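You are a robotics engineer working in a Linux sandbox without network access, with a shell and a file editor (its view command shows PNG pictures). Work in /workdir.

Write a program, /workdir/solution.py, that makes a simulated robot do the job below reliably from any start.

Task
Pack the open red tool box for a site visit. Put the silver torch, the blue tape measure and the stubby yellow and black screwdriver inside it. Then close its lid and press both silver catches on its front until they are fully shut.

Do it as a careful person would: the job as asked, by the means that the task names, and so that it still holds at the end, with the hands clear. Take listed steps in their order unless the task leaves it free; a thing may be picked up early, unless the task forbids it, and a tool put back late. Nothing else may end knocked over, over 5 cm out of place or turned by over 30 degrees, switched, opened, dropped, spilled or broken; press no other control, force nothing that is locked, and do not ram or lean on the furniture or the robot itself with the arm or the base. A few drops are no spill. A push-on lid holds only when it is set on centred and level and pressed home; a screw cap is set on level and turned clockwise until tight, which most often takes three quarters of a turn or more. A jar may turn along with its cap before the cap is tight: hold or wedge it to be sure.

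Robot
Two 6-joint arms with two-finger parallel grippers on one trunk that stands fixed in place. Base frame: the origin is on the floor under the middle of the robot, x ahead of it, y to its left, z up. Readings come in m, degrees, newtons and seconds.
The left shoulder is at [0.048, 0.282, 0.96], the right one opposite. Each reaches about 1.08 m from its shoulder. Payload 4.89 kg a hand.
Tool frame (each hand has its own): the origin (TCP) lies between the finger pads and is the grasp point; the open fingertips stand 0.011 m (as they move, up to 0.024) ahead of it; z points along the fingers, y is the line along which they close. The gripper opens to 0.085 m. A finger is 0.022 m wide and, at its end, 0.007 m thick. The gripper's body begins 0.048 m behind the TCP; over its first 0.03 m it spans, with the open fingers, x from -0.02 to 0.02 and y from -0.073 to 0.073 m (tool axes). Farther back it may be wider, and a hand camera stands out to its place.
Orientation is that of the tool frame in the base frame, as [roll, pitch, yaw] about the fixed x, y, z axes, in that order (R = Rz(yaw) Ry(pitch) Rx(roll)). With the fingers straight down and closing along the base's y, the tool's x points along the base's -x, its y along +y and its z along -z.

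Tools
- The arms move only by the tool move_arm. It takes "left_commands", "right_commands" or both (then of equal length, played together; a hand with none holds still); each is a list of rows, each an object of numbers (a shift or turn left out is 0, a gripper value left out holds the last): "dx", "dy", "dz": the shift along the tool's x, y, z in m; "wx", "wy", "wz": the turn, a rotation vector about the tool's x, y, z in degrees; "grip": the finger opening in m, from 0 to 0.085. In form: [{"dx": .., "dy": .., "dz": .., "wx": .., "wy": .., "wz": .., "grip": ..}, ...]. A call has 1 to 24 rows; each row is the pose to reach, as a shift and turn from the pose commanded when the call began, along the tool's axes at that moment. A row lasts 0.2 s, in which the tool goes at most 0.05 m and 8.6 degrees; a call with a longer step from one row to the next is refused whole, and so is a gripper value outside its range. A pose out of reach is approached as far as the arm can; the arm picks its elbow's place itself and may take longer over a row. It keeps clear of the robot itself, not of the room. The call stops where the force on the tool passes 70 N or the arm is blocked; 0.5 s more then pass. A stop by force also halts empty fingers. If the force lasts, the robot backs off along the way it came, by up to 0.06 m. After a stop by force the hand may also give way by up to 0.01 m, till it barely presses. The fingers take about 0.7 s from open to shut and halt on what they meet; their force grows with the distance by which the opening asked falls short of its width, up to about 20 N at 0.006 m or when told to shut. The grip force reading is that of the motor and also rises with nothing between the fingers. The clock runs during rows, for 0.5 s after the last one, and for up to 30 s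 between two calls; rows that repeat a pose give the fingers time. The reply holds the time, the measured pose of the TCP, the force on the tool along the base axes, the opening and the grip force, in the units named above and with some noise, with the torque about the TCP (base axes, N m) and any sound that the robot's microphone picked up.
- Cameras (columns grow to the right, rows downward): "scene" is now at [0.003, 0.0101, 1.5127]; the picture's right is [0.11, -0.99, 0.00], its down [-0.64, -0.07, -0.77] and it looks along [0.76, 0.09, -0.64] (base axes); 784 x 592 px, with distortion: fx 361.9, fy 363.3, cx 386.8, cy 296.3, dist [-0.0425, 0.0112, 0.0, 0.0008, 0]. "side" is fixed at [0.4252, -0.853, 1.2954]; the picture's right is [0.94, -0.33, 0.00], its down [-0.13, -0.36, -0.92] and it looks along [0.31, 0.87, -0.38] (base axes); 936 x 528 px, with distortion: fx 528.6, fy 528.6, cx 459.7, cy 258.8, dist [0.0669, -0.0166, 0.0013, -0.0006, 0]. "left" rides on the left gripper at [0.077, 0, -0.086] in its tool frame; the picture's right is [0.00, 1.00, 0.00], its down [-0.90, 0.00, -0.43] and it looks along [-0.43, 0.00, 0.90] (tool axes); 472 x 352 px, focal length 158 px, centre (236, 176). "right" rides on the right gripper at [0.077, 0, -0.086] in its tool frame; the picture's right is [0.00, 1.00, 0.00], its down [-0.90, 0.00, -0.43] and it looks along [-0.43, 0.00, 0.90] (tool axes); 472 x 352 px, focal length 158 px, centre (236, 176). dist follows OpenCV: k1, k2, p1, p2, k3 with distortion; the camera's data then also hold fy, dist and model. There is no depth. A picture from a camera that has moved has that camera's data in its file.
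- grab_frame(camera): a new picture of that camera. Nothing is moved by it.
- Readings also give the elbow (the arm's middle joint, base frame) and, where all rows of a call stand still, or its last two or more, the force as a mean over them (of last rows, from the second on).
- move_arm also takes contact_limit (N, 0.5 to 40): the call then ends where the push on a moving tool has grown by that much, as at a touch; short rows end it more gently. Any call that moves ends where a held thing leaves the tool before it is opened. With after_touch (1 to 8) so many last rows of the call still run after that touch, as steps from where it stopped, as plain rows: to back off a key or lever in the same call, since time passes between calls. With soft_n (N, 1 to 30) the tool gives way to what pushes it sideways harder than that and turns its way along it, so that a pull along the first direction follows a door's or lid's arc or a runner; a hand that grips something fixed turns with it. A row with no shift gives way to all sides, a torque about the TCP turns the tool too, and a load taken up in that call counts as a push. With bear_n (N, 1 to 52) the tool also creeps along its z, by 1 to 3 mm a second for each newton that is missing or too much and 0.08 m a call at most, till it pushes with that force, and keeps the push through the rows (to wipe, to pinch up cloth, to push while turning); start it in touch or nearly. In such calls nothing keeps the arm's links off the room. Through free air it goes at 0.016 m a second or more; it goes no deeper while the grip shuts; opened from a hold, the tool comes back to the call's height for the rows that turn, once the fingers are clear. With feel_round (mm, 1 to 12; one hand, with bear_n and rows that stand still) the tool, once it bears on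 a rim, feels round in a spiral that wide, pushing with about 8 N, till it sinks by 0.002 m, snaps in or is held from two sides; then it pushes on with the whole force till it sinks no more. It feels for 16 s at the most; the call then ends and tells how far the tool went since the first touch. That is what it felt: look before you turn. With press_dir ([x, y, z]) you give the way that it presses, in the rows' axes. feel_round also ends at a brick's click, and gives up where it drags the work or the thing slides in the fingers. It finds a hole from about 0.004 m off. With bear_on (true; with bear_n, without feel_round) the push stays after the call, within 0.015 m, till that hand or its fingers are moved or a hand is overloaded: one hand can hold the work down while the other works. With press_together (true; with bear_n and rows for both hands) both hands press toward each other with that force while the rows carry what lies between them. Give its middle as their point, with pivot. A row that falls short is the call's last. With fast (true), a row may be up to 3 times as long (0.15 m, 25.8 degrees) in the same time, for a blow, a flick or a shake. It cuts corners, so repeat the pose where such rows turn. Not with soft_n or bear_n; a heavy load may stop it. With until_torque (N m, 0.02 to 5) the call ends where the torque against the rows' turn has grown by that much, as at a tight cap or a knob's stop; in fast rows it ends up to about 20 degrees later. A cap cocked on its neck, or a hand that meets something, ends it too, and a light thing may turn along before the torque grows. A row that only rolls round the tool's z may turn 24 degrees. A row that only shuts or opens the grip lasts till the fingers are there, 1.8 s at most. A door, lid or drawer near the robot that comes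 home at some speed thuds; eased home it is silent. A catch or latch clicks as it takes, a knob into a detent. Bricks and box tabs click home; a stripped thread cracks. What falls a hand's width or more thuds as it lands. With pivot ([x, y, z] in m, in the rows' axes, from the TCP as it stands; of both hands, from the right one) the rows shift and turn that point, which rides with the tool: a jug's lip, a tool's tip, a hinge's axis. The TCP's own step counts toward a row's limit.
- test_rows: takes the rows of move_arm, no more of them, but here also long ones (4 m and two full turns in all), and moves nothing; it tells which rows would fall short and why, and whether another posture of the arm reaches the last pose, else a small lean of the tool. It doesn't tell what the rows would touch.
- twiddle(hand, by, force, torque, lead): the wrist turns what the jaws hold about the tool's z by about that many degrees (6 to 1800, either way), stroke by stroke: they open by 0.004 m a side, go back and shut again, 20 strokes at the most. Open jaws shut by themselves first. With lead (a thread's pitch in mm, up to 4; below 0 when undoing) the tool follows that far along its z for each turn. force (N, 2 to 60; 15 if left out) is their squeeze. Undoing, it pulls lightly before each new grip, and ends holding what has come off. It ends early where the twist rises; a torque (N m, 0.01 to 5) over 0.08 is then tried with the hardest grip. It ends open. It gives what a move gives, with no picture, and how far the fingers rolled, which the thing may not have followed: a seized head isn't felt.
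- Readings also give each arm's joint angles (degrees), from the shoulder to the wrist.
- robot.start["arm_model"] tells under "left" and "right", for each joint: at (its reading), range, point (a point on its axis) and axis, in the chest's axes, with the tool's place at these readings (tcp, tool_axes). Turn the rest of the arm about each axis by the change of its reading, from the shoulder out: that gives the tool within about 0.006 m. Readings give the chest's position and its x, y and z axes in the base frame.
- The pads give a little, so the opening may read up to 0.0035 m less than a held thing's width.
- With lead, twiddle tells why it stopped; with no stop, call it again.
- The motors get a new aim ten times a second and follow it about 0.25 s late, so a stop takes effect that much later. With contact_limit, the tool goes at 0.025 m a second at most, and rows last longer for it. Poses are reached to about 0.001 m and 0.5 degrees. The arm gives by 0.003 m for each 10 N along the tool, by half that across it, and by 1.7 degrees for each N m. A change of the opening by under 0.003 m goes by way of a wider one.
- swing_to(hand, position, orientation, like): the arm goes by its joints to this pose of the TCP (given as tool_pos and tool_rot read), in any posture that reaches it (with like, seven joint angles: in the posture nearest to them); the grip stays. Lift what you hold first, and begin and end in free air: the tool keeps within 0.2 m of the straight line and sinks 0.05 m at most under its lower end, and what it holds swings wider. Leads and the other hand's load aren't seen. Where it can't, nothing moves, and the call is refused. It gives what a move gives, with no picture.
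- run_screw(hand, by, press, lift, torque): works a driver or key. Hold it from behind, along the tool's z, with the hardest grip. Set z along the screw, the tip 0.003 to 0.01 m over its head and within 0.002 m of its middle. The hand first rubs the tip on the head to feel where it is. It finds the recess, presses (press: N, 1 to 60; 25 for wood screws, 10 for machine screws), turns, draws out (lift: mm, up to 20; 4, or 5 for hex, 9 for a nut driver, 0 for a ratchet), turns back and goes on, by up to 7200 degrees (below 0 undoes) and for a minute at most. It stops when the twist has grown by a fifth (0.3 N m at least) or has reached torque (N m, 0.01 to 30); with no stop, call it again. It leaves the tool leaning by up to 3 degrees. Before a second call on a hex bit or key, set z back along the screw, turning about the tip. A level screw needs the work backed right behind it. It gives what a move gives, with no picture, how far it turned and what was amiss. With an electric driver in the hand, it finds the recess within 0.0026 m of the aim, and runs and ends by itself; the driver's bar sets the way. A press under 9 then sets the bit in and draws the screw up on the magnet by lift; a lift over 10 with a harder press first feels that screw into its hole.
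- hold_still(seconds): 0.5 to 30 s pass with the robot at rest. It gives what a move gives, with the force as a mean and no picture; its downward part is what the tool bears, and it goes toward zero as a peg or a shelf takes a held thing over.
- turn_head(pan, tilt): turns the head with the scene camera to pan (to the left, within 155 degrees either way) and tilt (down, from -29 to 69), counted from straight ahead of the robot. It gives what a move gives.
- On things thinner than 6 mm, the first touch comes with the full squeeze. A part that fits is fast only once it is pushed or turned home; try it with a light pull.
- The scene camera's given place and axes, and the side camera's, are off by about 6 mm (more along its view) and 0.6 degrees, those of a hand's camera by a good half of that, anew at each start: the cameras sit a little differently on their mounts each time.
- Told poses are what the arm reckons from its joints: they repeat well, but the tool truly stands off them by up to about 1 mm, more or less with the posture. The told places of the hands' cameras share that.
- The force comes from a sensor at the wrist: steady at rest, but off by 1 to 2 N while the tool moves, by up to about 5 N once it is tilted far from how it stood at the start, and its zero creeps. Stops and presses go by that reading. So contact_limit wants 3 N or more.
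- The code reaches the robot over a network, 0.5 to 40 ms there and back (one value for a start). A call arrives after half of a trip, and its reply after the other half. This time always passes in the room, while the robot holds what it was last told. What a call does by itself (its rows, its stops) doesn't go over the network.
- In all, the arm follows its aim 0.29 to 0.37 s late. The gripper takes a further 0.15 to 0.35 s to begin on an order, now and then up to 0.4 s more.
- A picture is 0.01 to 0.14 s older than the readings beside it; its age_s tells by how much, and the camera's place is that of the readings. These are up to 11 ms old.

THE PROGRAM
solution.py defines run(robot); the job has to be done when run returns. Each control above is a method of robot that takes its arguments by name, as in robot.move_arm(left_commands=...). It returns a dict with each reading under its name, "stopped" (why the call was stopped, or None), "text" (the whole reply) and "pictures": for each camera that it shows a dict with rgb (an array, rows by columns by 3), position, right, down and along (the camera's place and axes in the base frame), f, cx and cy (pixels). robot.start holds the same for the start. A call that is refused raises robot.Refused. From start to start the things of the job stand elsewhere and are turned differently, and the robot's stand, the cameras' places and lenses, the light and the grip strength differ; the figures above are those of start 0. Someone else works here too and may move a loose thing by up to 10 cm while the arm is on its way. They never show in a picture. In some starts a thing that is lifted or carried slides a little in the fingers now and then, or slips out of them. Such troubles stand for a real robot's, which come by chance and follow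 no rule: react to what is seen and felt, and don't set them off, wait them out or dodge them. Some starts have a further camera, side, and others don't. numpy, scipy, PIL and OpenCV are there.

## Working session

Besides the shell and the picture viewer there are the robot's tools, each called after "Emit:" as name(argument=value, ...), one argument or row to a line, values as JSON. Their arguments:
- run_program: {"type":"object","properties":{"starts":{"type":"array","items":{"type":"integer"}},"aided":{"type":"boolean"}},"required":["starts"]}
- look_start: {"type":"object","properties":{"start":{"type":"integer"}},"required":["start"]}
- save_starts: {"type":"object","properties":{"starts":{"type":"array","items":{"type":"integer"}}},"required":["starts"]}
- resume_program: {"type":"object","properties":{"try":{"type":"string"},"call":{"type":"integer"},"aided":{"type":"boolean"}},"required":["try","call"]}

Start 0 reads:
clock: 0.0
left_tool_pos: [0.5033, 0.2478, 1.2161]
left_tool_rot: [-180.0, 0.0, -180.0]
left_ft_force: [0.0, 0.0, 0.0]
left_moment: [0.0, 0.0, 0.0]
left_finger_gap: 0.0852
left_grasp_force: 0.1
left_joint angles: [4.9, -3.9, 0.0, 83.0, 79.1, 90.0, 4.9]
left_elbow: [0.0309, 0.415, 1.3839]
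right_tool_pos: [0.4445, -0.1646, 1.2185]
right_tool_rot: [-180.0, 0.0, 179.9]
right_ft_force: [0.0, 0.0, 0.0]
right_moment: [0.0, 0.0, 0.0]
right_finger_gap: 0.0852
right_grasp_force: 0.1
right_joint angles: [16.7, -5.7, 0.0, 84.3, 78.6, 90.0, 16.8]
right_elbow: [0.0171, -0.4261, 1.3831]
chest position: [0.0001, 0.0001, 0.9601]
chest axes: [[1.0, -0.0002, 0.0], [0.0002, 1.0, 0.0], [0.0, 0.0, 1.0]]
head pan, tilt: [6.5, 39.9]
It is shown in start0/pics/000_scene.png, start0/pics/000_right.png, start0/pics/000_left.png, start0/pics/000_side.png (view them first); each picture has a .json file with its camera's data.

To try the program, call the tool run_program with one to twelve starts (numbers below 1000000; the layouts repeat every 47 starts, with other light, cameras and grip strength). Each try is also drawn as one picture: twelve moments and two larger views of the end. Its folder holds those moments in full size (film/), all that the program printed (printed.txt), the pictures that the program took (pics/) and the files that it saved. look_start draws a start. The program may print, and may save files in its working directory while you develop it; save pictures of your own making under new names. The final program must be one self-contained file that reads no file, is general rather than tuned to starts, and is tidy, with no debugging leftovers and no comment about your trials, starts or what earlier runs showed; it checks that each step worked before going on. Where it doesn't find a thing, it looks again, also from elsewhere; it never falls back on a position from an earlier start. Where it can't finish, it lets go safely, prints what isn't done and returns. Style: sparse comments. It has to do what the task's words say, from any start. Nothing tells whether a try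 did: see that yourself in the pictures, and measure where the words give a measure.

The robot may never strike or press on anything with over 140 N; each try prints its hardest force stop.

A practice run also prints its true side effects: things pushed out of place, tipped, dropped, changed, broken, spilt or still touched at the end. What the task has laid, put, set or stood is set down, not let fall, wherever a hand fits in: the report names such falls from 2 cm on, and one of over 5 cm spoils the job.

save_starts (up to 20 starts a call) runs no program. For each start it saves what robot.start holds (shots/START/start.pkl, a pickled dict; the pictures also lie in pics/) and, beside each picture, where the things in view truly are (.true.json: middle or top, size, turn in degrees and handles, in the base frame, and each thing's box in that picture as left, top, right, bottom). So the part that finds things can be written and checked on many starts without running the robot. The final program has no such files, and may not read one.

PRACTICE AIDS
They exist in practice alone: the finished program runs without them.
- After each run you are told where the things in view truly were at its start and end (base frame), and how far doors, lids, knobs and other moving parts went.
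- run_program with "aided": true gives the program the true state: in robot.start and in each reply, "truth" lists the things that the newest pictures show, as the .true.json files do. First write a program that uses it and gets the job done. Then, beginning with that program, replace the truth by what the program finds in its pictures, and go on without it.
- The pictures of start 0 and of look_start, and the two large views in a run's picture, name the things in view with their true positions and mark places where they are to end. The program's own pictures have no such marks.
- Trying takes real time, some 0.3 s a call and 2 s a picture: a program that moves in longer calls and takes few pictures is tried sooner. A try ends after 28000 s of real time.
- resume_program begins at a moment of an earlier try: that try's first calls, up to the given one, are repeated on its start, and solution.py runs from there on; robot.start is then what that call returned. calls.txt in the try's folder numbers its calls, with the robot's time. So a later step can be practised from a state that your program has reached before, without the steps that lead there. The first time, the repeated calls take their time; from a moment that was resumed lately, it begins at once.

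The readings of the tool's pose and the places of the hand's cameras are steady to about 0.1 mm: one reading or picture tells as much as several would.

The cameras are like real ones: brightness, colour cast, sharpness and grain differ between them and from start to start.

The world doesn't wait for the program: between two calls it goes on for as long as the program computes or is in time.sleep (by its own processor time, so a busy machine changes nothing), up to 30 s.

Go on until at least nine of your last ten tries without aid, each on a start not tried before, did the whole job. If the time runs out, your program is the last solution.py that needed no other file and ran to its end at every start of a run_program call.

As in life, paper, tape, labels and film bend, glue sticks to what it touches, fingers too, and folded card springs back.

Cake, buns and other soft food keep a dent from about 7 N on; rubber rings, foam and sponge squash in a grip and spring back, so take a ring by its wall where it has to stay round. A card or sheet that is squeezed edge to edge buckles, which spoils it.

```bash
cd /workdir && ls -laR . | head -50 && cat start0/pics/*.json; nproc; free -g; python3 -V
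```

```text
.:
total 16
drwxr-xr-x  4 agent agent 4096 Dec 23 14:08 .
drwxr-xr-x 22 root  root  4096 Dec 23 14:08 ..
drwxr-xr-x  2 agent agent 4096 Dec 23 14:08 pics
drwxr-xr-x  3 agent agent 4096 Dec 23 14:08 start0

./pics:
total 8
drwxr-xr-x 2 agent agent 4096 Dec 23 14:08 .
drwxr-xr-x 4 agent agent 4096 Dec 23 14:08 ..

./start0:
total 12
drwxr-xr-x 3 agent agent 4096 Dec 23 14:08 .
drwxr-xr-x 4 agent agent 4096 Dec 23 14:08 ..
drwxr-xr-x 2 agent agent 4096 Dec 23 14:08 pics

./start0/pics:
total 1908
drwxr-xr-x 2 agent agent   4096 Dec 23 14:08 .
drwxr-xr-x 3 agent agent   4096 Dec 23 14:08 ..
-rw-r--r-- 1 agent agent    196 Jan  1  1970 000_left.json
-rw-r--r-- 1 agent agent 268617 Jan  1  1970 000_left.png
-rw-r--r-- 1 agent agent    198 Jan  1  1970 000_right.json
-rw-r--r-- 1 agent agent 284367 Jan  1  1970 000_right.png
-rw-r--r-- 1 agent agent    271 Jan  1  1970 000_scene.json
-rw-r--r-- 1 agent agent 672942 Jan  1  1970 000_scene.png
-rw-r--r-- 1 agent agent    276 Jan  1  1970 000_side.json
-rw-r--r-- 1 agent agent 694981 Jan  1  1970 000_side.png
{"position": [0.4261, 0.249, 1.3031], "right": [0.0006, 1.0, -0.0003], "down": [0.9024, -0.0003, 0.4308], "along": [0.4308, -0.0004, -0.9024], "f": 157.6, "cx": 236.0, "cy": 176.0, "age_s": 0.049}{"position": [0.3672, -0.1628, 1.3054], "right": [0.0022, 1.0, -0.0005], "down": [0.9024, -0.0017, 0.4308], "along": [0.4308, -0.0014, -0.9024], "f": 157.6, "cx": 236.0, "cy": 176.0, "age_s": 0.039}{"position": [0.003, 0.0101, 1.5127], "right": [0.1123, -0.9937, 0.0], "down": [-0.6375, -0.072, -0.7671], "along": [0.7622, 0.0861, -0.6415], "f": 361.9, "cx": 386.8, "cy": 296.3, "fy": 363.3, "dist": [-0.0425, 0.0112, 0.0, 0.0008, 0], "model": "radial", "age_s": 0.041}{"position": [0.4252, -0.853, 1.2954], "right": [0.9436,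 -0.3311, 0.0], "down": [-0.1268, -0.3614, -0.9237], "along": [0.3058, 0.8717, -0.383], "f": 528.6, "cx": 459.7, "cy": 258.8, "fy": 528.6, "dist": [0.0669, -0.0166, 0.0013, -0.0006, 0], "model": "radial", "age_s": 0.017}2
               total        used        free      shared  buff/cache   available
Mem:               3           0           3           0           0           3
Swap:              0           0           0
Python 3.13.15
```

View /workdir/start0/pics/000_scene.png

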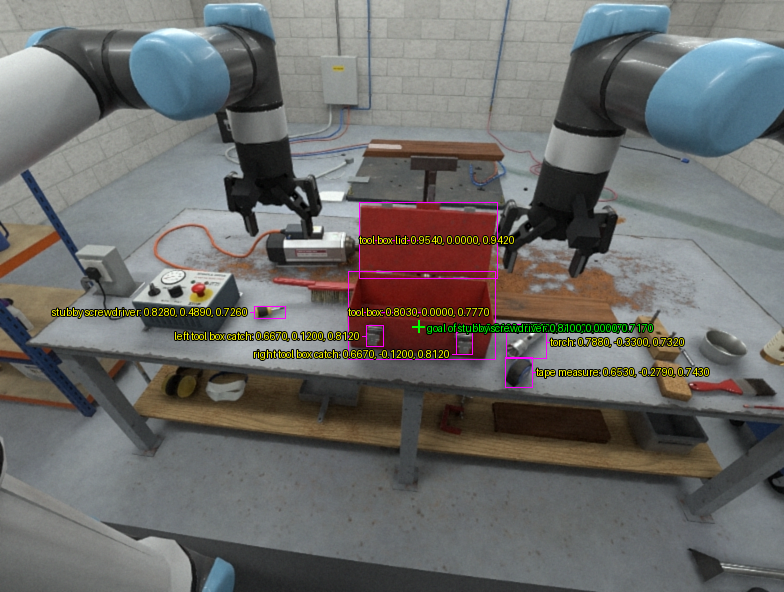

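View /workdir/start0/pics/000_right.png

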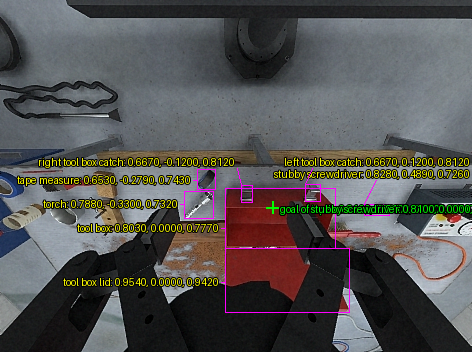

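View /workdir/start0/pics/000_left.png

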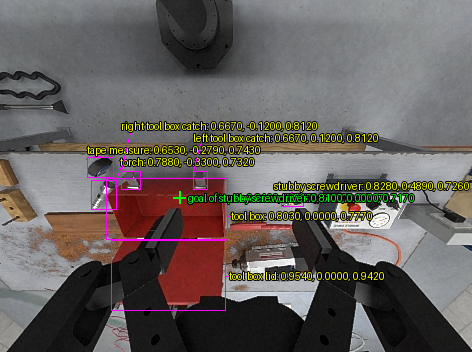

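View /workdir/start0/pics/000_side.png

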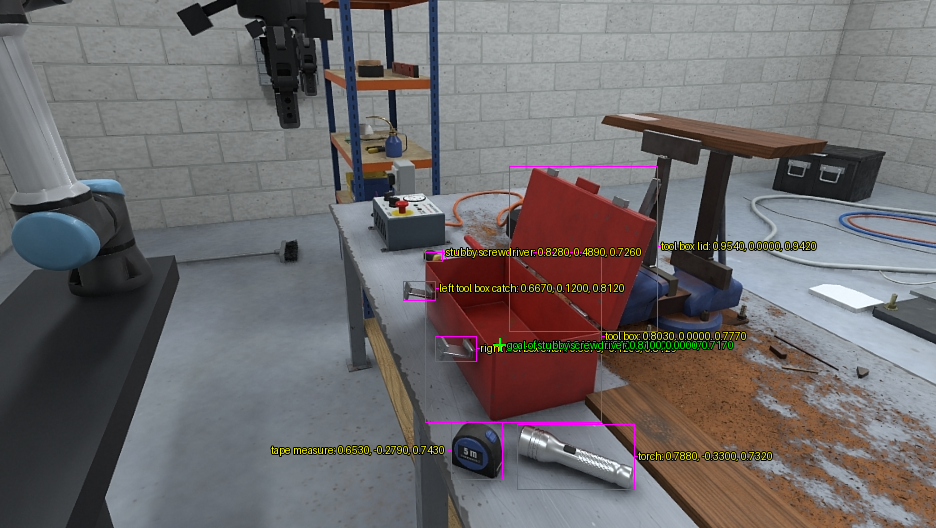

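Emit:
save_starts(
  starts=[0,1,2,3,4,5,6,7,8,9,10,11,12,13,14,15,16,17,18,19],
)

```text
shots/0: start.pkl, pics/000_scene.true.json, pics/000_right.true.json, pics/000_left.true.json, pics/000_side.true.json
shots/1: start.pkl, pics/000_scene.true.json, pics/000_right.true.json, pics/000_left.true.json, pics/000_side.true.json
shots/2: start.pkl, pics/000_scene.true.json, pics/000_right.true.json, pics/000_left.true.json, pics/000_side.true.json
shots/3: start.pkl, pics/000_scene.true.json, pics/000_right.true.json, pics/000_left.true.json, pics/000_side.true.json
shots/4: start.pkl, pics/000_scene.true.json, pics/000_right.true.json, pics/000_left.true.json, pics/000_side.true.json
shots/5: start.pkl, pics/000_scene.true.json, pics/000_right.true.json, pics/000_left.true.json, pics/000_side.true.json
shots/6: start.pkl, pics/000_scene.true.json, pics/000_right.true.json, pics/000_left.true.json, pics/000_side.true.json
shots/7: start.pkl, pics/000_scene.true.json, pics/000_right.true.json, pics/000_left.true.json, pics/000_side.true.json
shots/8: start.pkl, pics/000_scene.true.json, pics/000_right.true.json, pics/000_left.true.json, pics/000_side.true.json
shots/9: start.pkl, pics/000_scene.true.json, pics/000_right.true.json, pics/000_left.true.json, pics/000_side.true.json
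shots/10: start.pkl, pics/000_scene.true.json, pics/000_right.true.json, pics/000_left.true.json, pics/000_side.true.json
shots/11: start.pkl, pics/000_scene.true.json, pics/000_right.true.json, pics/000_left.true.json, pics/000_side.true.json
shots/12: start.pkl, pics/000_scene.true.json, pics/000_right.true.json, pics/000_left.true.json, pics/000_side.true.json
shots/13: start.pkl, pics/000_scene.true.json, pics/000_right.true.json, pics/000_left.true.json, pics/000_side.true.json
shots/14: start.pkl, pics/000_scene.true.json, pics/000_right.true.json, pics/000_left.true.json, pics/000_side.true.json
shots/15: start.pkl, pics/000_scene.true.json, pics/000_right.true.json, pics/000_left.true.json, pics/000_side.true.json
shots/16: start.pkl, pics/000_scene.true.json, pics/000_right.true.json, pics/000_left.true.json, pics/000_side.true.json
shots/17: start.pkl, pics/000_scene.true.json, pics/000_right.true.json, pics/000_left.true.json, pics/000_side.true.json
shots/18: start.pkl, pics/000_scene.true.json, pics/000_right.true.json, pics/000_left.true.json, pics/000_side.true.json
shots/19: start.pkl, pics/000_scene.true.json, pics/000_right.true.json, pics/000_left.true.json, pics/000_side.true.json
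```

```bash
cd /workdir && ls shots/0 shots/0/pics; cat shots/0/pics/000_scene.true.json; echo; python3 -c "
import pickle
d=pickle.load(open('shots/0/start.pkl','rb'))
for k,v in d.items():
    if k=='pictures':
        for c,p in v.items(): print(c,{a:(b if a!='rgb' else b.shape) for a,b in p.items()})
    else: print(k,repr(v))
"; pip list 2>/dev/null
```

```text
shots/0:
pics
start.pkl

shots/0/pics:
000_left.json
000_left.png
000_left.true.json
000_right.json
000_right.png
000_right.true.json
000_scene.json
000_scene.png
000_scene.true.json
000_side.json
000_side.png
000_side.true.json
{"time_s": 0.0, "things": [{"name": "torch", "centre": [0.788, -0.33, 0.732], "size": [0.167, 0.044, 0.044], "yaw": 135.0, "tilt": 0, "foot_top_z": [0.71, 0.754], "handles": [[0.805, -0.346, 0.728]], "box": [506, 324, 546, 358]}, {"name": "tool box", "centre": [0.803, 0.0, 0.777], "size": [0.4, 0.214, 0.135], "yaw": -90.0, "tilt": 0, "foot_top_z": [0.71, 0.845], "box": [348, 271, 495, 359]}, {"name": "tape measure", "centre": [0.653, -0.279, 0.743], "size": [0.072, 0.032, 0.067], "yaw": -44.0, "tilt": 1, "foot_top_z": [0.71, 0.777], "box": [505, 357, 532, 387]}, {"name": "stubby screwdriver", "centre": [0.828, 0.489, 0.726], "size": [0.095, 0.036, 0.033], "yaw": -60.0, "tilt": 0, "foot_top_z": [0.71, 0.743], "handles": [[0.815, 0.511, 0.726]], "box": [254, 306, 285, 318]}, {"name": "tool box lid", "centre": [0.954, 0.0, 0.942], "handles": [[0.984, 0.0, 1.047]], "moves": "turns", "axis": [0.0, 1.0, 0.0], "pivot": [0.913, 0.0, 0.845], "now": 105.0, "shut_open": [0.0, 105.0], "box": [359, 202, 497, 278]}, {"name": "left tool box catch", "centre": [0.667, 0.12, 0.812], "handles": [[0.647, 0.12, 0.809]], "moves": "turns", "axis": [0.0, -1.0, 0.0], "pivot": [0.701, 0.12, 0.81], "now": 70.0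, "shut_open": [0.0, 70.0], "box": [366, 325, 383, 346]}, {"name": "right tool box catch", "centre": [0.667, -0.12, 0.812], "handles": [[0.647, -0.12, 0.809]], "moves": "turns", "axis": [0.0, -1.0, 0.0], "pivot": [0.701, -0.12, 0.81], "now": 70.0, "shut_open": [0.0, 70.0], "box": [456, 332, 472, 354]}]}
stopped None
text 'clock: 0.0\nleft_tool_pos: [0.5033, 0.2478, 1.2161]\nleft_tool_rot: [-180.0, 0.0, -180.0]\nleft_ft_force: [0.0, 0.0, 0.0]\nleft_moment: [0.0, 0.0, 0.0]\nleft_finger_gap: 0.0852\nleft_grasp_force: 0.1\nleft_joint angles: [4.9, -3.9, 0.0, 83.0, 79.1, 90.0, 4.9]\nleft_elbow: [0.0309, 0.415, 1.3839]\nright_tool_pos: [0.4445, -0.1646, 1.2185]\nright_tool_rot: [-180.0, 0.0, 179.9]\nright_ft_force: [0.0, 0.0, 0.0]\nright_moment: [0.0, 0.0, 0.0]\nright_finger_gap: 0.0852\nright_grasp_force: 0.1\nright_joint angles: [16.7, -5.7, 0.0, 84.3, 78.6, 90.0, 16.8]\nright_elbow: [0.0171, -0.4261, 1.3831]\nchest position: [0.0001, 0.0001, 0.9601]\nchest axes: [[1.0, -0.0002, 0.0], [0.0002, 1.0, 0.0], [0.0, 0.0, 1.0]]\nhead pan, tilt: [6.5, 39.9]'
clock 0.0
left_tool_pos [0.5033, 0.2478, 1.2161]
left_tool_rot [-180.0, 0.0, -180.0]
left_ft_force [0.0, 0.0, 0.0]
left_moment [0.0, 0.0, 0.0]
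left_finger_gap 0.0852
left_grasp_force 0.1
left_joint angles [4.9, -3.9, 0.0, 83.0, 79.1, 90.0, 4.9]
left_elbow [0.0309, 0.415, 1.3839]
right_tool_pos [0.4445, -0.1646, 1.2185]
right_tool_rot [-180.0, 0.0, 179.9]
right_ft_force [0.0, 0.0, 0.0]
right_moment [0.0, 0.0, 0.0]
right_finger_gap 0.0852
right_grasp_force 0.1
right_joint angles [16.7, -5.7, 0.0, 84.3, 78.6, 90.0, 16.8]
right_elbow [0.0171, -0.4261, 1.3831]
chest position [0.0001, 0.0001, 0.9601]
chest axes [[1.0, -0.0002, 0.0], [0.0002, 1.0, 0.0], [0.0, 0.0, 1.0]]
head pan, tilt [6.5, 39.9]
scene {'position': array([0.003 , 0.0101, 1.5127]), 'right': array([ 0.1123, -0.9937,  0.    ]), 'down': array([-0.6375, -0.072 , -0.7671]), 'along': array([ 0.7622,  0.0861, -0.6415]), 'f': 361.9, 'cx': 386.8, 'cy': 296.3, 'fy': 363.3, 'dist': array([-0.0425,  0.0112,  0.    ,  0.0008,  0.    ]), 'model': 'radial', 'age_s': 0.041, 'rgb': (592, 784, 3)}
right {'position': array([ 0.3672, -0.1628,  1.3054]), 'right': array([ 2.2e-03,  1.0e+00, -5.0e-04]), 'down': array([ 0.9024, -0.0017,  0.4308]), 'along': array([ 0.4308, -0.0014, -0.9024]), 'f': 157.6, 'cx': 236.0, 'cy': 176.0, 'age_s': 0.039, 'rgb': (352, 472, 3)}
left {'position': array([0.4261, 0.249 , 1.3031]), 'right': array([ 6.e-04,  1.e+00, -3.e-04]), 'down': array([ 9.024e-01, -3.000e-04,  4.308e-01]), 'along': array([ 4.308e-01, -4.000e-04, -9.024e-01]), 'f': 157.6, 'cx': 236.0, 'cy': 176.0, 'age_s': 0.049, 'rgb': (352, 472, 3)}
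side {'position': array([ 0.4252, -0.853 ,  1.2954]), 'right': array([ 0.9436, -0.3311,  0.    ]), 'down': array([-0.1268, -0.3614, -0.9237]), 'along': array([ 0.3058,  0.8717, -0.383 ]), 'f': 528.6, 'cx': 459.7, 'cy': 258.8, 'fy': 528.6, 'dist': array([ 0.0669, -0.0166,  0.0013, -0.0006,  0.    ]), 'model': 'radial', 'age_s': 0.017, 'rgb': (528, 936, 3)}
arm_model {'left': {'at': [4.87, -3.88, 0.0, 82.97, 79.1, 90.03, 4.89], 'range': [[-170.0, 170.0], [-95.0, 112.0], [0.0, 0.0], [2.0, 164.0], [-66.0, 273.0], [-170.0, 170.0], [-175.0, 175.0]], 'point': [[0.06, 0.42, 0.0], [0.0483, 0.2825, 0.0], [0.0483, 0.2825, 0.0], [0.0308, 0.4155, 0.424], [0.4143, 0.3828, 0.4982], [0.4035, 0.2563, 0.4982], [0.5032, 0.2478, 0.3983]], 'axis': [[0.0, 0.0, -1.0], [0.0848, 0.9964, 0.0], [0.0, 0.0, 0.0], [0.0848, 0.9964, 0.0], [-0.0848, -0.9964, 0.0], [0.9964, -0.0848, 0.0003], [-0.0003, -0.0005, 1.0]], 'slides': [False, False, False, False, False, False, False], 'tcp': [0.5032, 0.2479, 0.2562], 'tool_axes': [[-1.0, -0.0004, -0.0003], [-0.0004, 1.0, 0.0005], [0.0003, 0.0005, -1.0]]}, 'right': {'at': [16.74, -5.74, 0.0, 84.32, 78.61, 89.99, 16.81], 'range': [[-170.0, 170.0], [-95.0, 112.0], [0.0, 0.0], [2.0, 164.0], [-66.0, 273.0], [-170.0, 170.0], [-175.0, 175.0]], 'point': [[0.06, -0.42, 0.0], [0.0203, -0.2878, 0.0], [0.0203, -0.2878, 0.0], [0.0173, -0.4255, 0.4229], [0.3853, -0.3149, 0.5005], [0.3487, -0.1932, 0.5005], [0.4445, -0.1644, 0.4005]], 'axis': [[0.0, 0.0, 1.0], [-0.288, 0.9576, 0.0], [0.0, 0.0, 0.0], [-0.288, 0.9576, 0.0], [0.288, -0.9576, 0.0], [-0.9576, -0.288, -0.0005], [0.0004, 0.0004, -1.0]], 'slides': [False, False, False, False, False, False, False], 'tcp': [0.4445, -0.1643, 0.2585], 'tool_axes': [[-1.0, 0.0013, -0.0004], [0.0013, 1.0, 0.0004], [0.0004, 0.0004, -1.0]]}}
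```

Emit:
save_starts(
  starts=[20,21,22,23,24,25,26,27,28,29,30,31,32,33],
)

```text
shots/20: start.pkl, pics/000_scene.true.json, pics/000_right.true.json, pics/000_left.true.json, pics/000_side.true.json
shots/21: start.pkl, pics/000_scene.true.json, pics/000_right.true.json, pics/000_left.true.json, pics/000_side.true.json
shots/22: start.pkl, pics/000_scene.true.json, pics/000_right.true.json, pics/000_left.true.json, pics/000_side.true.json
shots/23: start.pkl, pics/000_scene.true.json, pics/000_right.true.json, pics/000_left.true.json, pics/000_side.true.json
shots/24: start.pkl, pics/000_scene.true.json, pics/000_right.true.json, pics/000_left.true.json, pics/000_side.true.json
shots/25: start.pkl, pics/000_scene.true.json, pics/000_right.true.json, pics/000_left.true.json, pics/000_side.true.json
shots/26: start.pkl, pics/000_scene.true.json, pics/000_right.true.json, pics/000_left.true.json, pics/000_side.true.json
shots/27: start.pkl, pics/000_scene.true.json, pics/000_right.true.json, pics/000_left.true.json, pics/000_side.true.json
shots/28: start.pkl, pics/000_scene.true.json, pics/000_right.true.json, pics/000_left.true.json, pics/000_side.true.json
shots/29: start.pkl, pics/000_scene.true.json, pics/000_right.true.json, pics/000_left.true.json, pics/000_side.true.json
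shots/30: start.pkl, pics/000_scene.true.json, pics/000_right.true.json, pics/000_left.true.json, pics/000_side.true.json
shots/31: start.pkl, pics/000_scene.true.json, pics/000_right.true.json, pics/000_left.true.json, pics/000_side.true.json
shots/32: start.pkl, pics/000_scene.true.json, pics/000_right.true.json, pics/000_left.true.json, pics/000_side.true.json
shots/33: start.pkl, pics/000_scene.true.json, pics/000_right.true.json, pics/000_left.true.json, pics/000_side.true.json
```

```bash
cd /workdir && cat > tab.py <<'E'
import pickle,json,glob,sys,os
import numpy as np
def truth(s):
    T={}
    for f in glob.glob(f'shots/{s}/pics/*.true.json'):
        for t in json.load(open(f))['things']: T[t['name']]=t
    return T
if __name__=='__main__':
  for s in sorted(int(x) for x in os.listdir('shots')):
    d=pickle.load(open(f'shots/{s}/start.pkl','rb'))
    T=truth(s)
    print(s,list(d['pictures']),d['chest position'],d['head pan, tilt'],d['left_tool_pos'],d['right_tool_pos'],d['pictures']['scene']['rgb'].shape,d['pictures']['scene']['f'],d['pictures']['left']['rgb'].shape,d['pictures']['left']['f'])
    for n,t in sorted(T.items()):
        print('   ',n,t['centre'],t.get('size',''),t.get('yaw',''),t.get('tilt',''),t.get('foot_top_z',''),t.get('pivot',''),t.get('now',''),t.get('handles',''))
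E
python3 tab.py | head -170; python3 -c "
import cv2,scipy,numpy,PIL;print(cv2.__version__,scipy.__version__,numpy.__version__)
import importlib
for m in ['torch','sklearn','matplotlib','mujoco','numba','skimage','jax']:
    print(m, importlib.util.find_spec(m) is not None)"; which gcc g++ cc
```

```text
0 ['scene', 'right', 'left', 'side'] [0.0001, 0.0001, 0.9601] [6.5, 39.9] [0.5033, 0.2478, 1.2161] [0.4445, -0.1646, 1.2185] (592, 784, 3) 361.9 (352, 472, 3) 157.6
    left tool box catch [0.667, 0.12, 0.812]     [0.701, 0.12, 0.81] 70.0 [[0.647, 0.12, 0.809]]
    right tool box catch [0.667, -0.12, 0.812]     [0.701, -0.12, 0.81] 70.0 [[0.647, -0.12, 0.809]]
    stubby screwdriver [0.828, 0.489, 0.726] [0.095, 0.036, 0.033] -60.0 0 [0.71, 0.743]   [[0.815, 0.511, 0.726]]
    tape measure [0.653, -0.279, 0.743] [0.072, 0.032, 0.067] -44.0 1 [0.71, 0.777]   
    tool box [0.803, 0.0, 0.777] [0.4, 0.214, 0.135] -90.0 0 [0.71, 0.845]   
    tool box lid [0.954, 0.0, 0.942]     [0.913, 0.0, 0.845] 105.0 [[0.984, 0.0, 1.047]]
    torch [0.788, -0.33, 0.732] [0.167, 0.044, 0.044] 135.0 0 [0.71, 0.754]   [[0.805, -0.346, 0.728]]
1 ['scene', 'right', 'left', 'side'] [0.0001, -0.0, 0.96] [9.9, 49.8] [0.5272, 0.191, 1.1851] [0.5057, -0.2427, 1.2059] (592, 784, 3) 328.4 (352, 472, 3) 157.6
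    left tool box catch [0.838, 0.123, 0.812]     [0.835, 0.089, 0.81] 70.0 [[0.84, 0.143, 0.809]]
    right tool box catch [0.599, 0.146, 0.812]     [0.596, 0.112, 0.81] 70.0 [[0.601, 0.166, 0.809]]
    stubby screwdriver [0.731, 0.545, 0.726] [0.095, 0.036, 0.033] 117.0 0 [0.71, 0.743]   [[0.743, 0.522, 0.726]]
    tape measure [0.588, -0.315, 0.743] [0.072, 0.032, 0.067] 94.0 1 [0.71, 0.777]   
    tool box [0.706, -0.001, 0.777] [0.4, 0.214, 0.135] 174.0 0 [0.71, 0.845]   
    tool box lid [0.691, -0.151, 0.942]     [0.695, -0.111, 0.845] 105.0 [[0.688, -0.181, 1.047]]
    torch [0.704, -0.285, 0.732] [0.167, 0.044, 0.044] -143.0 0 [0.71, 0.754]   [[0.722, -0.271, 0.728]]
2 ['scene', 'right', 'left', 'side'] [0.0, 0.0, 0.96] [-6.4, 46.8] [0.3607, 0.1429, 1.2884] [0.448, -0.1543, 1.2399] (592, 784, 3) 395.5 (352, 472, 3) 157.6
    left tool box catch [0.667, 0.22, 0.812]     [0.701, 0.22, 0.81] 70.0 [[0.647, 0.22, 0.809]]
    right tool box catch [0.667, -0.02, 0.812]     [0.701, -0.02, 0.81] 70.0 [[0.647, -0.02, 0.809]]
    stubby screwdriver [0.622, 0.372, 0.726] [0.095, 0.036, 0.033] -88.0 0 [0.71, 0.743]   [[0.621, 0.398, 0.726]]
    tape measure [0.637, -0.453, 0.743] [0.072, 0.032, 0.067] 147.0 1 [0.71, 0.777]   
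    tool box [0.803, 0.1, 0.777] [0.4, 0.214, 0.135] -90.0 0 [0.71, 0.845]   
    tool box lid [0.954, 0.1, 0.942]     [0.913, 0.1, 0.845] 105.0 [[0.984, 0.1, 1.047]]
    torch [0.705, -0.202, 0.732] [0.167, 0.044, 0.044] -149.0 0 [0.71, 0.754]   [[0.725, -0.19, 0.728]]
3 ['scene', 'right', 'left', 'side'] [0.0, 0.0, 0.9601] [1.2, 45.4] [0.4267, 0.2072, 1.2737] [0.3678, -0.1246, 1.285] (592, 784, 3) 333.1 (352, 472, 3) 157.6
    left tool box catch [0.667, 0.17, 0.812]     [0.701, 0.17, 0.81] 70.0 [[0.647, 0.17, 0.809]]
    right tool box catch [0.667, -0.07, 0.812]     [0.701, -0.07, 0.81] 70.0 [[0.647, -0.07, 0.809]]
    stubby screwdriver [0.694, 0.501, 0.726] [0.095, 0.036, 0.033] -9.0 0 [0.71, 0.743]   [[0.668, 0.505, 0.726]]
    tape measure [0.679, -0.461, 0.743] [0.072, 0.032, 0.067] 58.0 1 [0.71, 0.777]   
    tool box [0.803, 0.05, 0.777] [0.4, 0.214, 0.135] -90.0 0 [0.71, 0.845]   
    tool box lid [0.954, 0.05, 0.942]     [0.913, 0.05, 0.845] 105.0 [[0.984, 0.05, 1.047]]
    torch [0.665, -0.245, 0.732] [0.167, 0.044, 0.044] -139.0 0 [0.71, 0.754]   [[0.682, -0.229, 0.728]]
4 ['scene', 'right', 'left', 'side'] [-0.0001, -0.0002, 0.9599] [4.5, 47.5] [0.3685, 0.1208, 1.2872] [0.5239, -0.2001, 1.1934] (592, 784, 3) 375.4 (352, 472, 3) 157.6
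    left tool box catch [0.658, 0.187, 0.812]     [0.692, 0.181, 0.81] 70.0 [[0.638, 0.191, 0.809]]
    right tool box catch [0.615, -0.049, 0.812]     [0.648, -0.055, 0.81] 70.0 [[0.594, -0.045, 0.809]]
    stubby screwdriver [0.821, 0.481, 0.726] [0.095, 0.036, 0.033] 63.0 0 [0.71, 0.743]   [[0.81, 0.458, 0.726]]
    tape measure [0.705, -0.278, 0.743] [0.072, 0.032, 0.067] -21.0 1 [0.71, 0.777]   
    tool box [0.77, 0.044, 0.777] [0.4, 0.214, 0.135] -101.0 0 [0.71, 0.845]   
    tool box lid [0.918, 0.017, 0.942]     [0.878, 0.024, 0.845] 105.0 [[0.948, 0.011, 1.047]]
    torch [0.844, -0.432, 0.732] [0.167, 0.044, 0.044] -110.0 0 [0.71, 0.754]   [[0.851, -0.41, 0.728]]
5 ['scene', 'right', 'left', 'side'] [0.0, -0.0001, 0.9601] [13.3, 33.1] [0.4286, 0.2039, 1.2394] [0.5089, -0.2359, 1.2266] (592, 784, 3) 322.1 (352, 472, 3) 157.6
    left tool box catch [0.717, 0.22, 0.812]     [0.751, 0.22, 0.81] 70.0 [[0.697, 0.22, 0.809]]
    right tool box catch [0.717, -0.02, 0.812]     [0.751, -0.02, 0.81] 70.0 [[0.697, -0.02, 0.809]]
    stubby screwdriver [0.773, 0.495, 0.726] [0.095, 0.036, 0.033] -133.0 0 [0.71, 0.743]   [[0.791, 0.514, 0.726]]
    tape measure [0.841, -0.343, 0.743] [0.072, 0.032, 0.067] 99.0 1 [0.71, 0.777]   
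    tool box [0.853, 0.1, 0.777] [0.4, 0.214, 0.135] -90.0 0 [0.71, 0.845]   
    tool box lid [1.004, 0.1, 0.942]     [0.963, 0.1, 0.845] 105.0 [[1.034, 0.1, 1.047]]
    torch [0.799, -0.259, 0.732] [0.167, 0.044, 0.044] -176.0 0 [0.71, 0.754]   [[0.822, -0.257, 0.728]]
6 ['scene', 'right', 'left', 'side'] [-0.0001, 0.0002, 0.9599] [7.3, 42.4] [0.5455, 0.3053, 1.185] [0.3679, -0.1241, 1.2494] (592, 784, 3) 321.5 (352, 472, 3) 157.6
    left tool box catch [0.562, 0.293, 0.812]     [0.595, 0.295, 0.81] 70.0 [[0.541, 0.292, 0.809]]
    right tool box catch [0.573, 0.053, 0.812]     [0.607, 0.055, 0.81] 70.0 [[0.552, 0.052, 0.809]]
    stubby screwdriver [0.772, 0.52, 0.726] [0.095, 0.036, 0.033] -134.0 0 [0.71, 0.743]   [[0.79, 0.539, 0.726]]
    tape measure [0.804, -0.305, 0.743] [0.072, 0.032, 0.067] -150.0 1 [0.71, 0.777]   
    tool box [0.703, 0.18, 0.777] [0.4, 0.214, 0.135] -87.0 0 [0.71, 0.845]   
    tool box lid [0.854, 0.187, 0.942]     [0.813, 0.185, 0.845] 105.0 [[0.884, 0.188, 1.047]]
    torch [0.813, -0.164, 0.732] [0.167, 0.044, 0.044] 79.0 0 [0.71, 0.754]   [[0.809, -0.187, 0.728]]
7 ['scene', 'right', 'left', 'side'] [0.0, -0.0, 0.9599] [0.4, 46.1] [0.4976, 0.2586, 1.2366] [0.3667, -0.1264, 1.2549] (592, 784, 3) 370.2 (352, 472, 3) 157.6
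    left tool box catch [0.891, -0.005, 0.812]     [0.857, -0.002, 0.81] 70.0 [[0.912, -0.006, 0.809]]
    right tool box catch [0.91, 0.235, 0.812]     [0.876, 0.237, 0.81] 70.0 [[0.93, 0.233, 0.809]]
    stubby screwdriver [0.651, 0.605, 0.726] [0.095, 0.036, 0.033] 17.0 0 [0.71, 0.743]   [[0.626, 0.597, 0.726]]
    tape measure [0.815, -0.452, 0.743] [0.072, 0.032, 0.067] -18.0 1 [0.71, 0.777]   
    tool box [0.765, 0.125, 0.777] [0.4, 0.214, 0.135] 86.0 0 [0.71, 0.845]   
    tool box lid [0.615, 0.137, 0.942]     [0.655, 0.134, 0.845] 105.0 [[0.585, 0.139, 1.047]]
    torch [0.713, -0.242, 0.732] [0.167, 0.044, 0.044] -23.0 0 [0.71, 0.754]   [[0.691, -0.234, 0.728]]
8 ['scene', 'right', 'left', 'side'] [0.0002, 0.0, 0.9599] [5.5, 38.8] [0.4334, 0.1923, 1.2654] [0.3603, -0.1447, 1.2802] (592, 784, 3) 397.9 (352, 472, 3) 157.6
    left tool box catch [0.806, 0.286, 0.812]     [0.821, 0.256, 0.81] 70.0 [[0.796, 0.304, 0.809]]
    right tool box catch [0.593, 0.175, 0.812]     [0.608, 0.145, 0.81] 70.0 [[0.583, 0.194, 0.809]]
    stubby screwdriver [0.685, 0.481, 0.726] [0.095, 0.036, 0.033] 7.0 0 [0.71, 0.743]   [[0.659, 0.478, 0.726]]
    tape measure [0.821, -0.432, 0.743] [0.072, 0.032, 0.067] -97.0 1 [0.71, 0.777]   
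    tool box [0.762, 0.11, 0.777] [0.4, 0.214, 0.135] -153.0 0 [0.71, 0.845]   
    tool box lid [0.831, -0.024, 0.942]     [0.813, 0.012, 0.845] 105.0 [[0.845, -0.051, 1.047]]
    torch [0.651, -0.215, 0.732] [0.167, 0.044, 0.044] -62.0 0 [0.71, 0.754]   [[0.639, -0.195, 0.728]]
9 ['scene', 'right', 'left', 'side'] [0.0001, 0.0001, 0.96] [10.1, 39.6] [0.4749, 0.2978, 1.2389] [0.4583, -0.1216, 1.1867] (592, 784, 3) 428.2 (352, 472, 3) 157.6
    left tool box catch [0.876, 0.176, 0.812]     [0.873, 0.142, 0.81] 70.0 [[0.877, 0.196, 0.809]]
    right tool box catch [0.637, 0.193, 0.812]     [0.634, 0.159, 0.81] 70.0 [[0.638, 0.214, 0.809]]
    stubby screwdriver [0.715, 0.647, 0.726] [0.095, 0.036, 0.033] 62.0 0 [0.71, 0.743]   [[0.703, 0.624, 0.726]]
    tape measure [0.78, -0.409, 0.743] [0.072, 0.032, 0.067] -171.0 1 [0.71, 0.777]   
    tool box [0.747, 0.049, 0.777] [0.4, 0.214, 0.135] 176.0 0 [0.71, 0.845]   
    tool box lid [0.736, -0.102, 0.942]     [0.739, -0.061, 0.845] 105.0 [[0.734, -0.131, 1.047]]
    torch [0.701, -0.165, 0.732] [0.167, 0.044, 0.044] -157.0 0 [0.71, 0.754]   [[0.722, -0.155, 0.728]]
10 ['scene', 'right', 'left', 'side'] [0.0001, -0.0, 0.9598] [-1.0, 37.0] [0.555, 0.2424, 1.1858] [0.4139, -0.2321, 1.281] (592, 784, 3) 339.5 (352, 472, 3) 157.6
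    left tool box catch [0.873, -0.079, 0.812]     [0.839, -0.084, 0.81] 70.0 [[0.893, -0.077, 0.809]]
    right tool box catch [0.843, 0.159, 0.812]     [0.809, 0.155, 0.81] 70.0 [[0.863, 0.161, 0.809]]
    stubby screwdriver [0.756, 0.601, 0.726] [0.095, 0.036, 0.033] -172.0 0 [0.71, 0.743]   [[0.782, 0.605, 0.726]]
    tape measure [0.671, -0.508, 0.743] [0.072, 0.032, 0.067] 26.0 1 [0.71, 0.777]   
    tool box [0.723, 0.023, 0.777] [0.4, 0.214, 0.135] 97.0 0 [0.71, 0.845]   
    tool box lid [0.573, 0.004, 0.942]     [0.614, 0.009, 0.845] 105.0 [[0.544, 0.0, 1.047]]
    torch [0.796, -0.434, 0.732] [0.167, 0.044, 0.044] 83.0 0 [0.71, 0.754]   [[0.794, -0.457, 0.728]]
11 ['scene', 'right', 'left', 'side'] [0.0, -0.0, 0.9603] [-7.3, 37.7] [0.4588, 0.123, 1.2151] [0.4928, -0.2668, 1.2459] (592, 784, 3) 358.6 (352, 472, 3) 157.6
    left tool box catch [0.667, -0.119, 0.812]     [0.673, -0.085, 0.81] 70.0 [[0.664, -0.139, 0.809]]
    right tool box catch [0.904, -0.156, 0.812]     [0.91, -0.122, 0.81] 70.0 [[0.901, -0.176, 0.809]]
    stubby screwdriver [0.851, 0.398, 0.726] [0.095, 0.036, 0.033] -132.0 0 [0.71, 0.743]   [[0.869, 0.417, 0.726]]
    tape measure [0.88, -0.45, 0.743] [0.072, 0.032, 0.067] -92.0 1 [0.71, 0.777]   
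    tool box [0.807, -0.003, 0.777] [0.4, 0.214, 0.135] -9.0 0 [0.71, 0.845]   
    tool box lid [0.83, 0.146, 0.942]     [0.824, 0.106, 0.845] 105.0 [[0.835, 0.176, 1.047]]
    torch [0.831, -0.259, 0.732] [0.167, 0.044, 0.044] -5.0 0 [0.71, 0.754]   [[0.808, -0.258, 0.728]]
12 ['scene', 'right', 'left', 'side'] [-0.0, 0.0001, 0.9599] [-9.3, 37.7] [0.4314, 0.1961, 1.2706] [0.4538, -0.1381, 1.1944] (592, 784, 3) 359.1 (352, 472, 3) 157.6
    left tool box catch [0.955, 0.142, 0.812]     [0.949, 0.109, 0.81] 70.0 [[0.958, 0.162, 0.809]]
    right tool box catch [0.718, 0.182, 0.812]     [0.712, 0.148, 0.81] 70.0 [[0.721, 0.202, 0.809]]
    stubby screwdriver [0.83, 0.36, 0.726] [0.095, 0.036, 0.033] 79.0 0 [0.71, 0.743]   [[0.825, 0.334, 0.726]]
    tape measure [0.797, -0.423, 0.743] [0.072, 0.032, 0.067] 65.0 1 [0.71, 0.777]   
    tool box [0.814, 0.028, 0.777] [0.4, 0.214, 0.135] 171.0 0 [0.71, 0.845]   
    tool box lid [0.789, -0.121, 0.942]     [0.796, -0.081, 0.845] 105.0 [[0.785, -0.151, 1.047]]
    torch [0.704, -0.279, 0.732] [0.167, 0.044, 0.044] 58.0 0 [0.71, 0.754]   [[0.692, -0.299, 0.728]]
13 ['scene', 'right', 'left', 'side'] [-0.0, -0.0001, 0.9601] [3.6, 35.7] [0.5269, 0.1897, 1.1805] [0.4352, -0.1887, 1.2251] (592, 784, 3) 312.0 (352, 472, 3) 157.6
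    left tool box catch [0.649, -0.085, 0.812]     [0.648, -0.051, 0.81] 70.0 [[0.65, -0.106, 0.809]]
    right tool box catch [0.889, -0.079, 0.812]     [0.888, -0.045, 0.81] 70.0 [[0.889, -0.099, 0.809]]
    stubby screwdriver [0.8, 0.283, 0.726] [0.095, 0.036, 0.033] -168.0 0 [0.71, 0.743]   [[0.825, 0.288, 0.726]]
    tape measure [0.748, -0.555, 0.743] [0.072, 0.032, 0.067] 122.0 1 [0.71, 0.777]   
    tool box [0.765, 0.054, 0.777] [0.4, 0.214, 0.135] 2.0 0 [0.71, 0.845]   
    tool box lid [0.761, 0.205, 0.942]     [0.762, 0.164, 0.845] 105.0 [[0.76, 0.235, 1.047]]
    torch [0.77, -0.248, 0.732] [0.167, 0.044, 0.044] 113.0 0 [0.71, 0.754]   [[0.78, -0.269, 0.728]]
14 ['scene', 'right', 'left', 'side'] [-0.0002, 0.0002, 0.9601] [-1.1, 48.9] [0.4453, 0.1631, 1.2277] [0.5048, -0.243, 1.2196] (592, 784, 3) 397.5 (352, 472, 3) 157.6
    left tool box catch [0.639, -0.033, 0.812]     [0.645, 0.0, 0.81] 70.0 [[0.636, -0.054, 0.809]]
    right tool box catch [0.876, -0.073, 0.812]     [0.881, -0.039, 0.81] 70.0 [[0.872, -0.093, 0.809]]
    stubby screwdriver [0.744, 0.425, 0.726] [0.095, 0.036, 0.033] -139.0 0 [0.71, 0.743]   [[0.764, 0.442, 0.726]]
    tape measure [0.642, -0.492, 0.743] [0.072, 0.032, 0.067] -92.0 1 [0.71, 0.777]   
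    tool box [0.78, 0.081, 0.777] [0.4, 0.214, 0.135] -10.0 0 [0.71, 0.845]   
    tool box lid [0.805, 0.23, 0.942]     [0.798, 0.189, 0.845] 105.0 [[0.81, 0.259, 1.047]]
    torch [0.736, -0.402, 0.732] [0.167, 0.044, 0.044] -66.0 0 [0.71, 0.754]   [[0.726, -0.381, 0.728]]
15 ['scene', 'right', 'left', 'side'] [-0.0001, 0.0001, 0.9602] [11.8, 39.5] [0.4963, 0.2592, 1.1872] [0.3672, -0.1242, 1.2753] (592, 784, 3) 321.0 (352, 472, 3) 157.6
    left tool box catch [0.837, 0.101, 0.812]     [0.803, 0.104, 0.81] 70.0 [[0.857, 0.099, 0.809]]
    right tool box catch [0.858, 0.34, 0.812]     [0.824, 0.343, 0.81] 70.0 [[0.878, 0.338, 0.809]]
    stubby screwdriver [0.794, 0.654, 0.726] [0.095, 0.036, 0.033] 115.0 0 [0.71, 0.743]   [[0.805, 0.63, 0.726]]
    tape measure [0.722, -0.424, 0.743] [0.072, 0.032, 0.067] 122.0 1 [0.71, 0.777]   
    tool box [0.712, 0.232, 0.777] [0.4, 0.214, 0.135] 85.0 0 [0.71, 0.845]   
    tool box lid [0.562, 0.245, 0.942]     [0.602, 0.242, 0.845] 105.0 [[0.532, 0.248, 1.047]]
    torch [0.664, -0.339, 0.732] [0.167, 0.044, 0.044] 174.0 0 [0.71, 0.754]   [[0.687, -0.341, 0.728]]
16 ['scene', 'right', 'left', 'side'] [0.0, 0.0001, 0.96] [-4.7, 35.9] [0.3559, 0.1556, 1.2837] [0.4433, -0.1689, 1.2259] (592, 784, 3) 347.5 (352, 472, 3) 157.6
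    left tool box catch [0.671, 0.219, 0.812]     [0.704, 0.221, 0.81] 70.0 [[0.65, 0.217, 0.809]]
    right tool box catch [0.686, -0.021, 0.812]     [0.72, -0.019, 0.81] 70.0 [[0.666, -0.022, 0.809]]
    stubby screwdriver [0.882, 0.558, 0.726] [0.095, 0.036, 0.033] 61.0 0 [0.71, 0.743]   [[0.869, 0.535, 0.726]]
    tape measure [0.841, -0.208, 0.743] [0.072, 0.032, 0.067] 157.0 1 [0.71, 0.777]   
    tool box [0.814, 0.108, 0.777] [0.4, 0.214, 0.135] -86.0 0 [0.71, 0.845]   
    tool box lid [0.965, 0.117, 0.942]     [0.924, 0.115, 0.845] 105.0 [[0.994, 0.119, 1.047]]
    torch [0.877, -0.365, 0.732] [0.167, 0.044, 0.044] -80.0 0 [0.71, 0.754]   [[0.872, -0.342, 0.728]]
17 ['scene', 'right', 'left', 'side'] [0.0001, 0.0, 0.96] [7.9, 38.9] [0.4346, 0.1895, 1.2606] [0.4356, -0.1882, 1.2304] (592, 784, 3) 326.3 (352, 472, 3) 157.6
    left tool box catch [0.677, -0.098, 0.812]     [0.668, -0.066, 0.81] 70.0 [[0.683, -0.118, 0.809]]
    right tool box catch [0.908, -0.033, 0.812]     [0.899, 0.0, 0.81] 70.0 [[0.914, -0.053, 0.809]]
    stubby screwdriver [0.677, 0.462, 0.726] [0.095, 0.036, 0.033] -34.0 0 [0.71, 0.743]   [[0.655, 0.477, 0.726]]
    tape measure [0.808, -0.295, 0.743] [0.072, 0.032, 0.067] 32.0 1 [0.71, 0.777]   
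    tool box [0.756, 0.065, 0.777] [0.4, 0.214, 0.135] 16.0 0 [0.71, 0.845]   
    tool box lid [0.715, 0.21, 0.942]     [0.726, 0.171, 0.845] 105.0 [[0.707, 0.239, 1.047]]
    torch [0.657, -0.271, 0.732] [0.167, 0.044, 0.044] 85.0 0 [0.71, 0.754]   [[0.656, -0.294, 0.728]]
18 ['scene', 'right', 'left', 'side'] [0.0001, 0.0, 0.96] [-0.5, 50.6] [0.444, 0.1672, 1.2095] [0.5113, -0.2285, 1.1838] (592, 784, 3) 387.1 (352, 472, 3) 157.6
    left tool box catch [0.879, -0.084, 0.812]     [0.845, -0.086, 0.81] 70.0 [[0.899, -0.082, 0.809]]
    right tool box catch [0.858, 0.156, 0.812]     [0.824, 0.153, 0.81] 70.0 [[0.879, 0.157, 0.809]]
    stubby screwdriver [0.655, 0.388, 0.726] [0.095, 0.036, 0.033] 66.0 0 [0.71, 0.743]   [[0.644, 0.364, 0.726]]
    tape measure [0.654, -0.527, 0.743] [0.072, 0.032, 0.067] 133.0 1 [0.71, 0.777]   
    tool box [0.733, 0.024, 0.777] [0.4, 0.214, 0.135] 95.0 0 [0.71, 0.845]   
    tool box lid [0.583, 0.012, 0.942]     [0.623, 0.015, 0.845] 105.0 [[0.553, 0.009, 1.047]]
    torch [0.634, -0.351, 0.732] [0.167, 0.044, 0.044] 95.0 0 [0.71, 0.754]   [[0.637, -0.374, 0.728]]
19 ['scene', 'right', 'left', 'side'] [-0.0, 0.0001, 0.9599] [-2.3, 44.0] [0.3667, 0.1259, 1.2875] [0.4383, -0.1821, 1.2535] (592, 784, 3) 385.4 (352, 472, 3) 157.6
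    left tool box catch [0.617, 0.12, 0.812]     [0.651, 0.12, 0.81] 70.0 [[0.597, 0.12, 0.809]]
    right tool box catch [0.617, -0.12, 0.812]     [0.651, -0.12, 0.81] 70.0 [[0.597, -0.12, 0.809]]
    stubby screwdriver [0.757, 0.399, 0.726] [0.095, 0.036, 0.033] 56.0 0 [0.71, 0.743]   [[0.742, 0.377, 0.726]]
    tape measure [0.64, -0.438, 0.743] [0.072, 0.032, 0.067] 87.0 1 [0.71, 0.777]   
    tool box [0.753, 0.0, 0.777] [0.4, 0.214, 0.135] -90.0 0 [0.71, 0.845]   
    tool box lid [0.904, 0.0, 0.942]     [0.863, 0.0, 0.845] 105.0 [[0.934, 0.0, 1.047]]
    torch [0.771, -0.492, 0.732] [0.167, 0.044, 0.044] 72.0 0 [0.71, 0.754]   [[0.765, -0.515, 0.728]]
20 ['scene', 'right', 'left', 'side'] [-0.0001, 0.0002, 0.9598] [5.1, 44.3] [0.3588, 0.1473, 1.2695] [0.3506, -0.1661, 1.2811] (592, 784, 3) 343.9 (352, 472, 3) 157.6
    left tool box catch [0.667, 0.17, 0.812]     [0.701, 0.17, 0.81] 70.0 [[0.647, 0.17, 0.809]]
    right tool box catch [0.667, -0.07, 0.812]     [0.701, -0.07, 0.81] 70.0 [[0.647, -0.07, 0.809]]
    stubby screwdriver [0.79, 0.597, 0.726] [0.095, 0.036, 0.033] 91.0 0 [0.71, 0.743]   [[0.791, 0.571, 0.726]]
    tape measure [0.648, -0.22, 0.743] [0.072, 0.032, 0.067] 64.0 1 [0.71, 0.777]   
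    tool box [0.803, 0.05, 0.777] [0.4, 0.214, 0.135] -90.0 0 [0.71, 0.845]   
    tool box lid [0.954, 0.05, 0.942]     [0.913, 0.05, 0.845] 105.0 [[0.984, 0.05, 1.047]]
    torch [0.773, -0.356, 0.732] [0.167, 0.044, 0.044] 52.0 0 [0.71, 0.754]   [[0.759, -0.375, 0.728]]
21 ['scene', 'right', 'left', 'side'] [0.0001, -0.0, 0.9598] [6.0, 34.5] [0.5158, 0.2187, 1.2046] [0.5288, -0.1855, 1.1927] (592, 784, 3) 361.8 (352, 472, 3) 157.6
    left tool box catch [0.547, 0.151, 0.812]     [0.581, 0.154, 0.81] 70.0 [[0.527, 0.149, 0.809]]
4.12.0 1.16.1 2.3.5
torch False
sklearn False
matplotlib False
mujoco True
numba False
skimage False
jax FalseException ignored on flushing sys.stdout:
BrokenPipeError: [Errno 32] Broken pipe
which: no gcc in (/usr/local/sbin:/usr/local/bin:/usr/sbin:/usr/bin:/sbin:/bin)
which: no g++ in (/usr/local/sbin:/usr/local/bin:/usr/sbin:/usr/bin:/sbin:/bin)
which: no cc in (/usr/local/sbin:/usr/local/bin:/usr/sbin:/usr/bin:/sbin:/bin)
```

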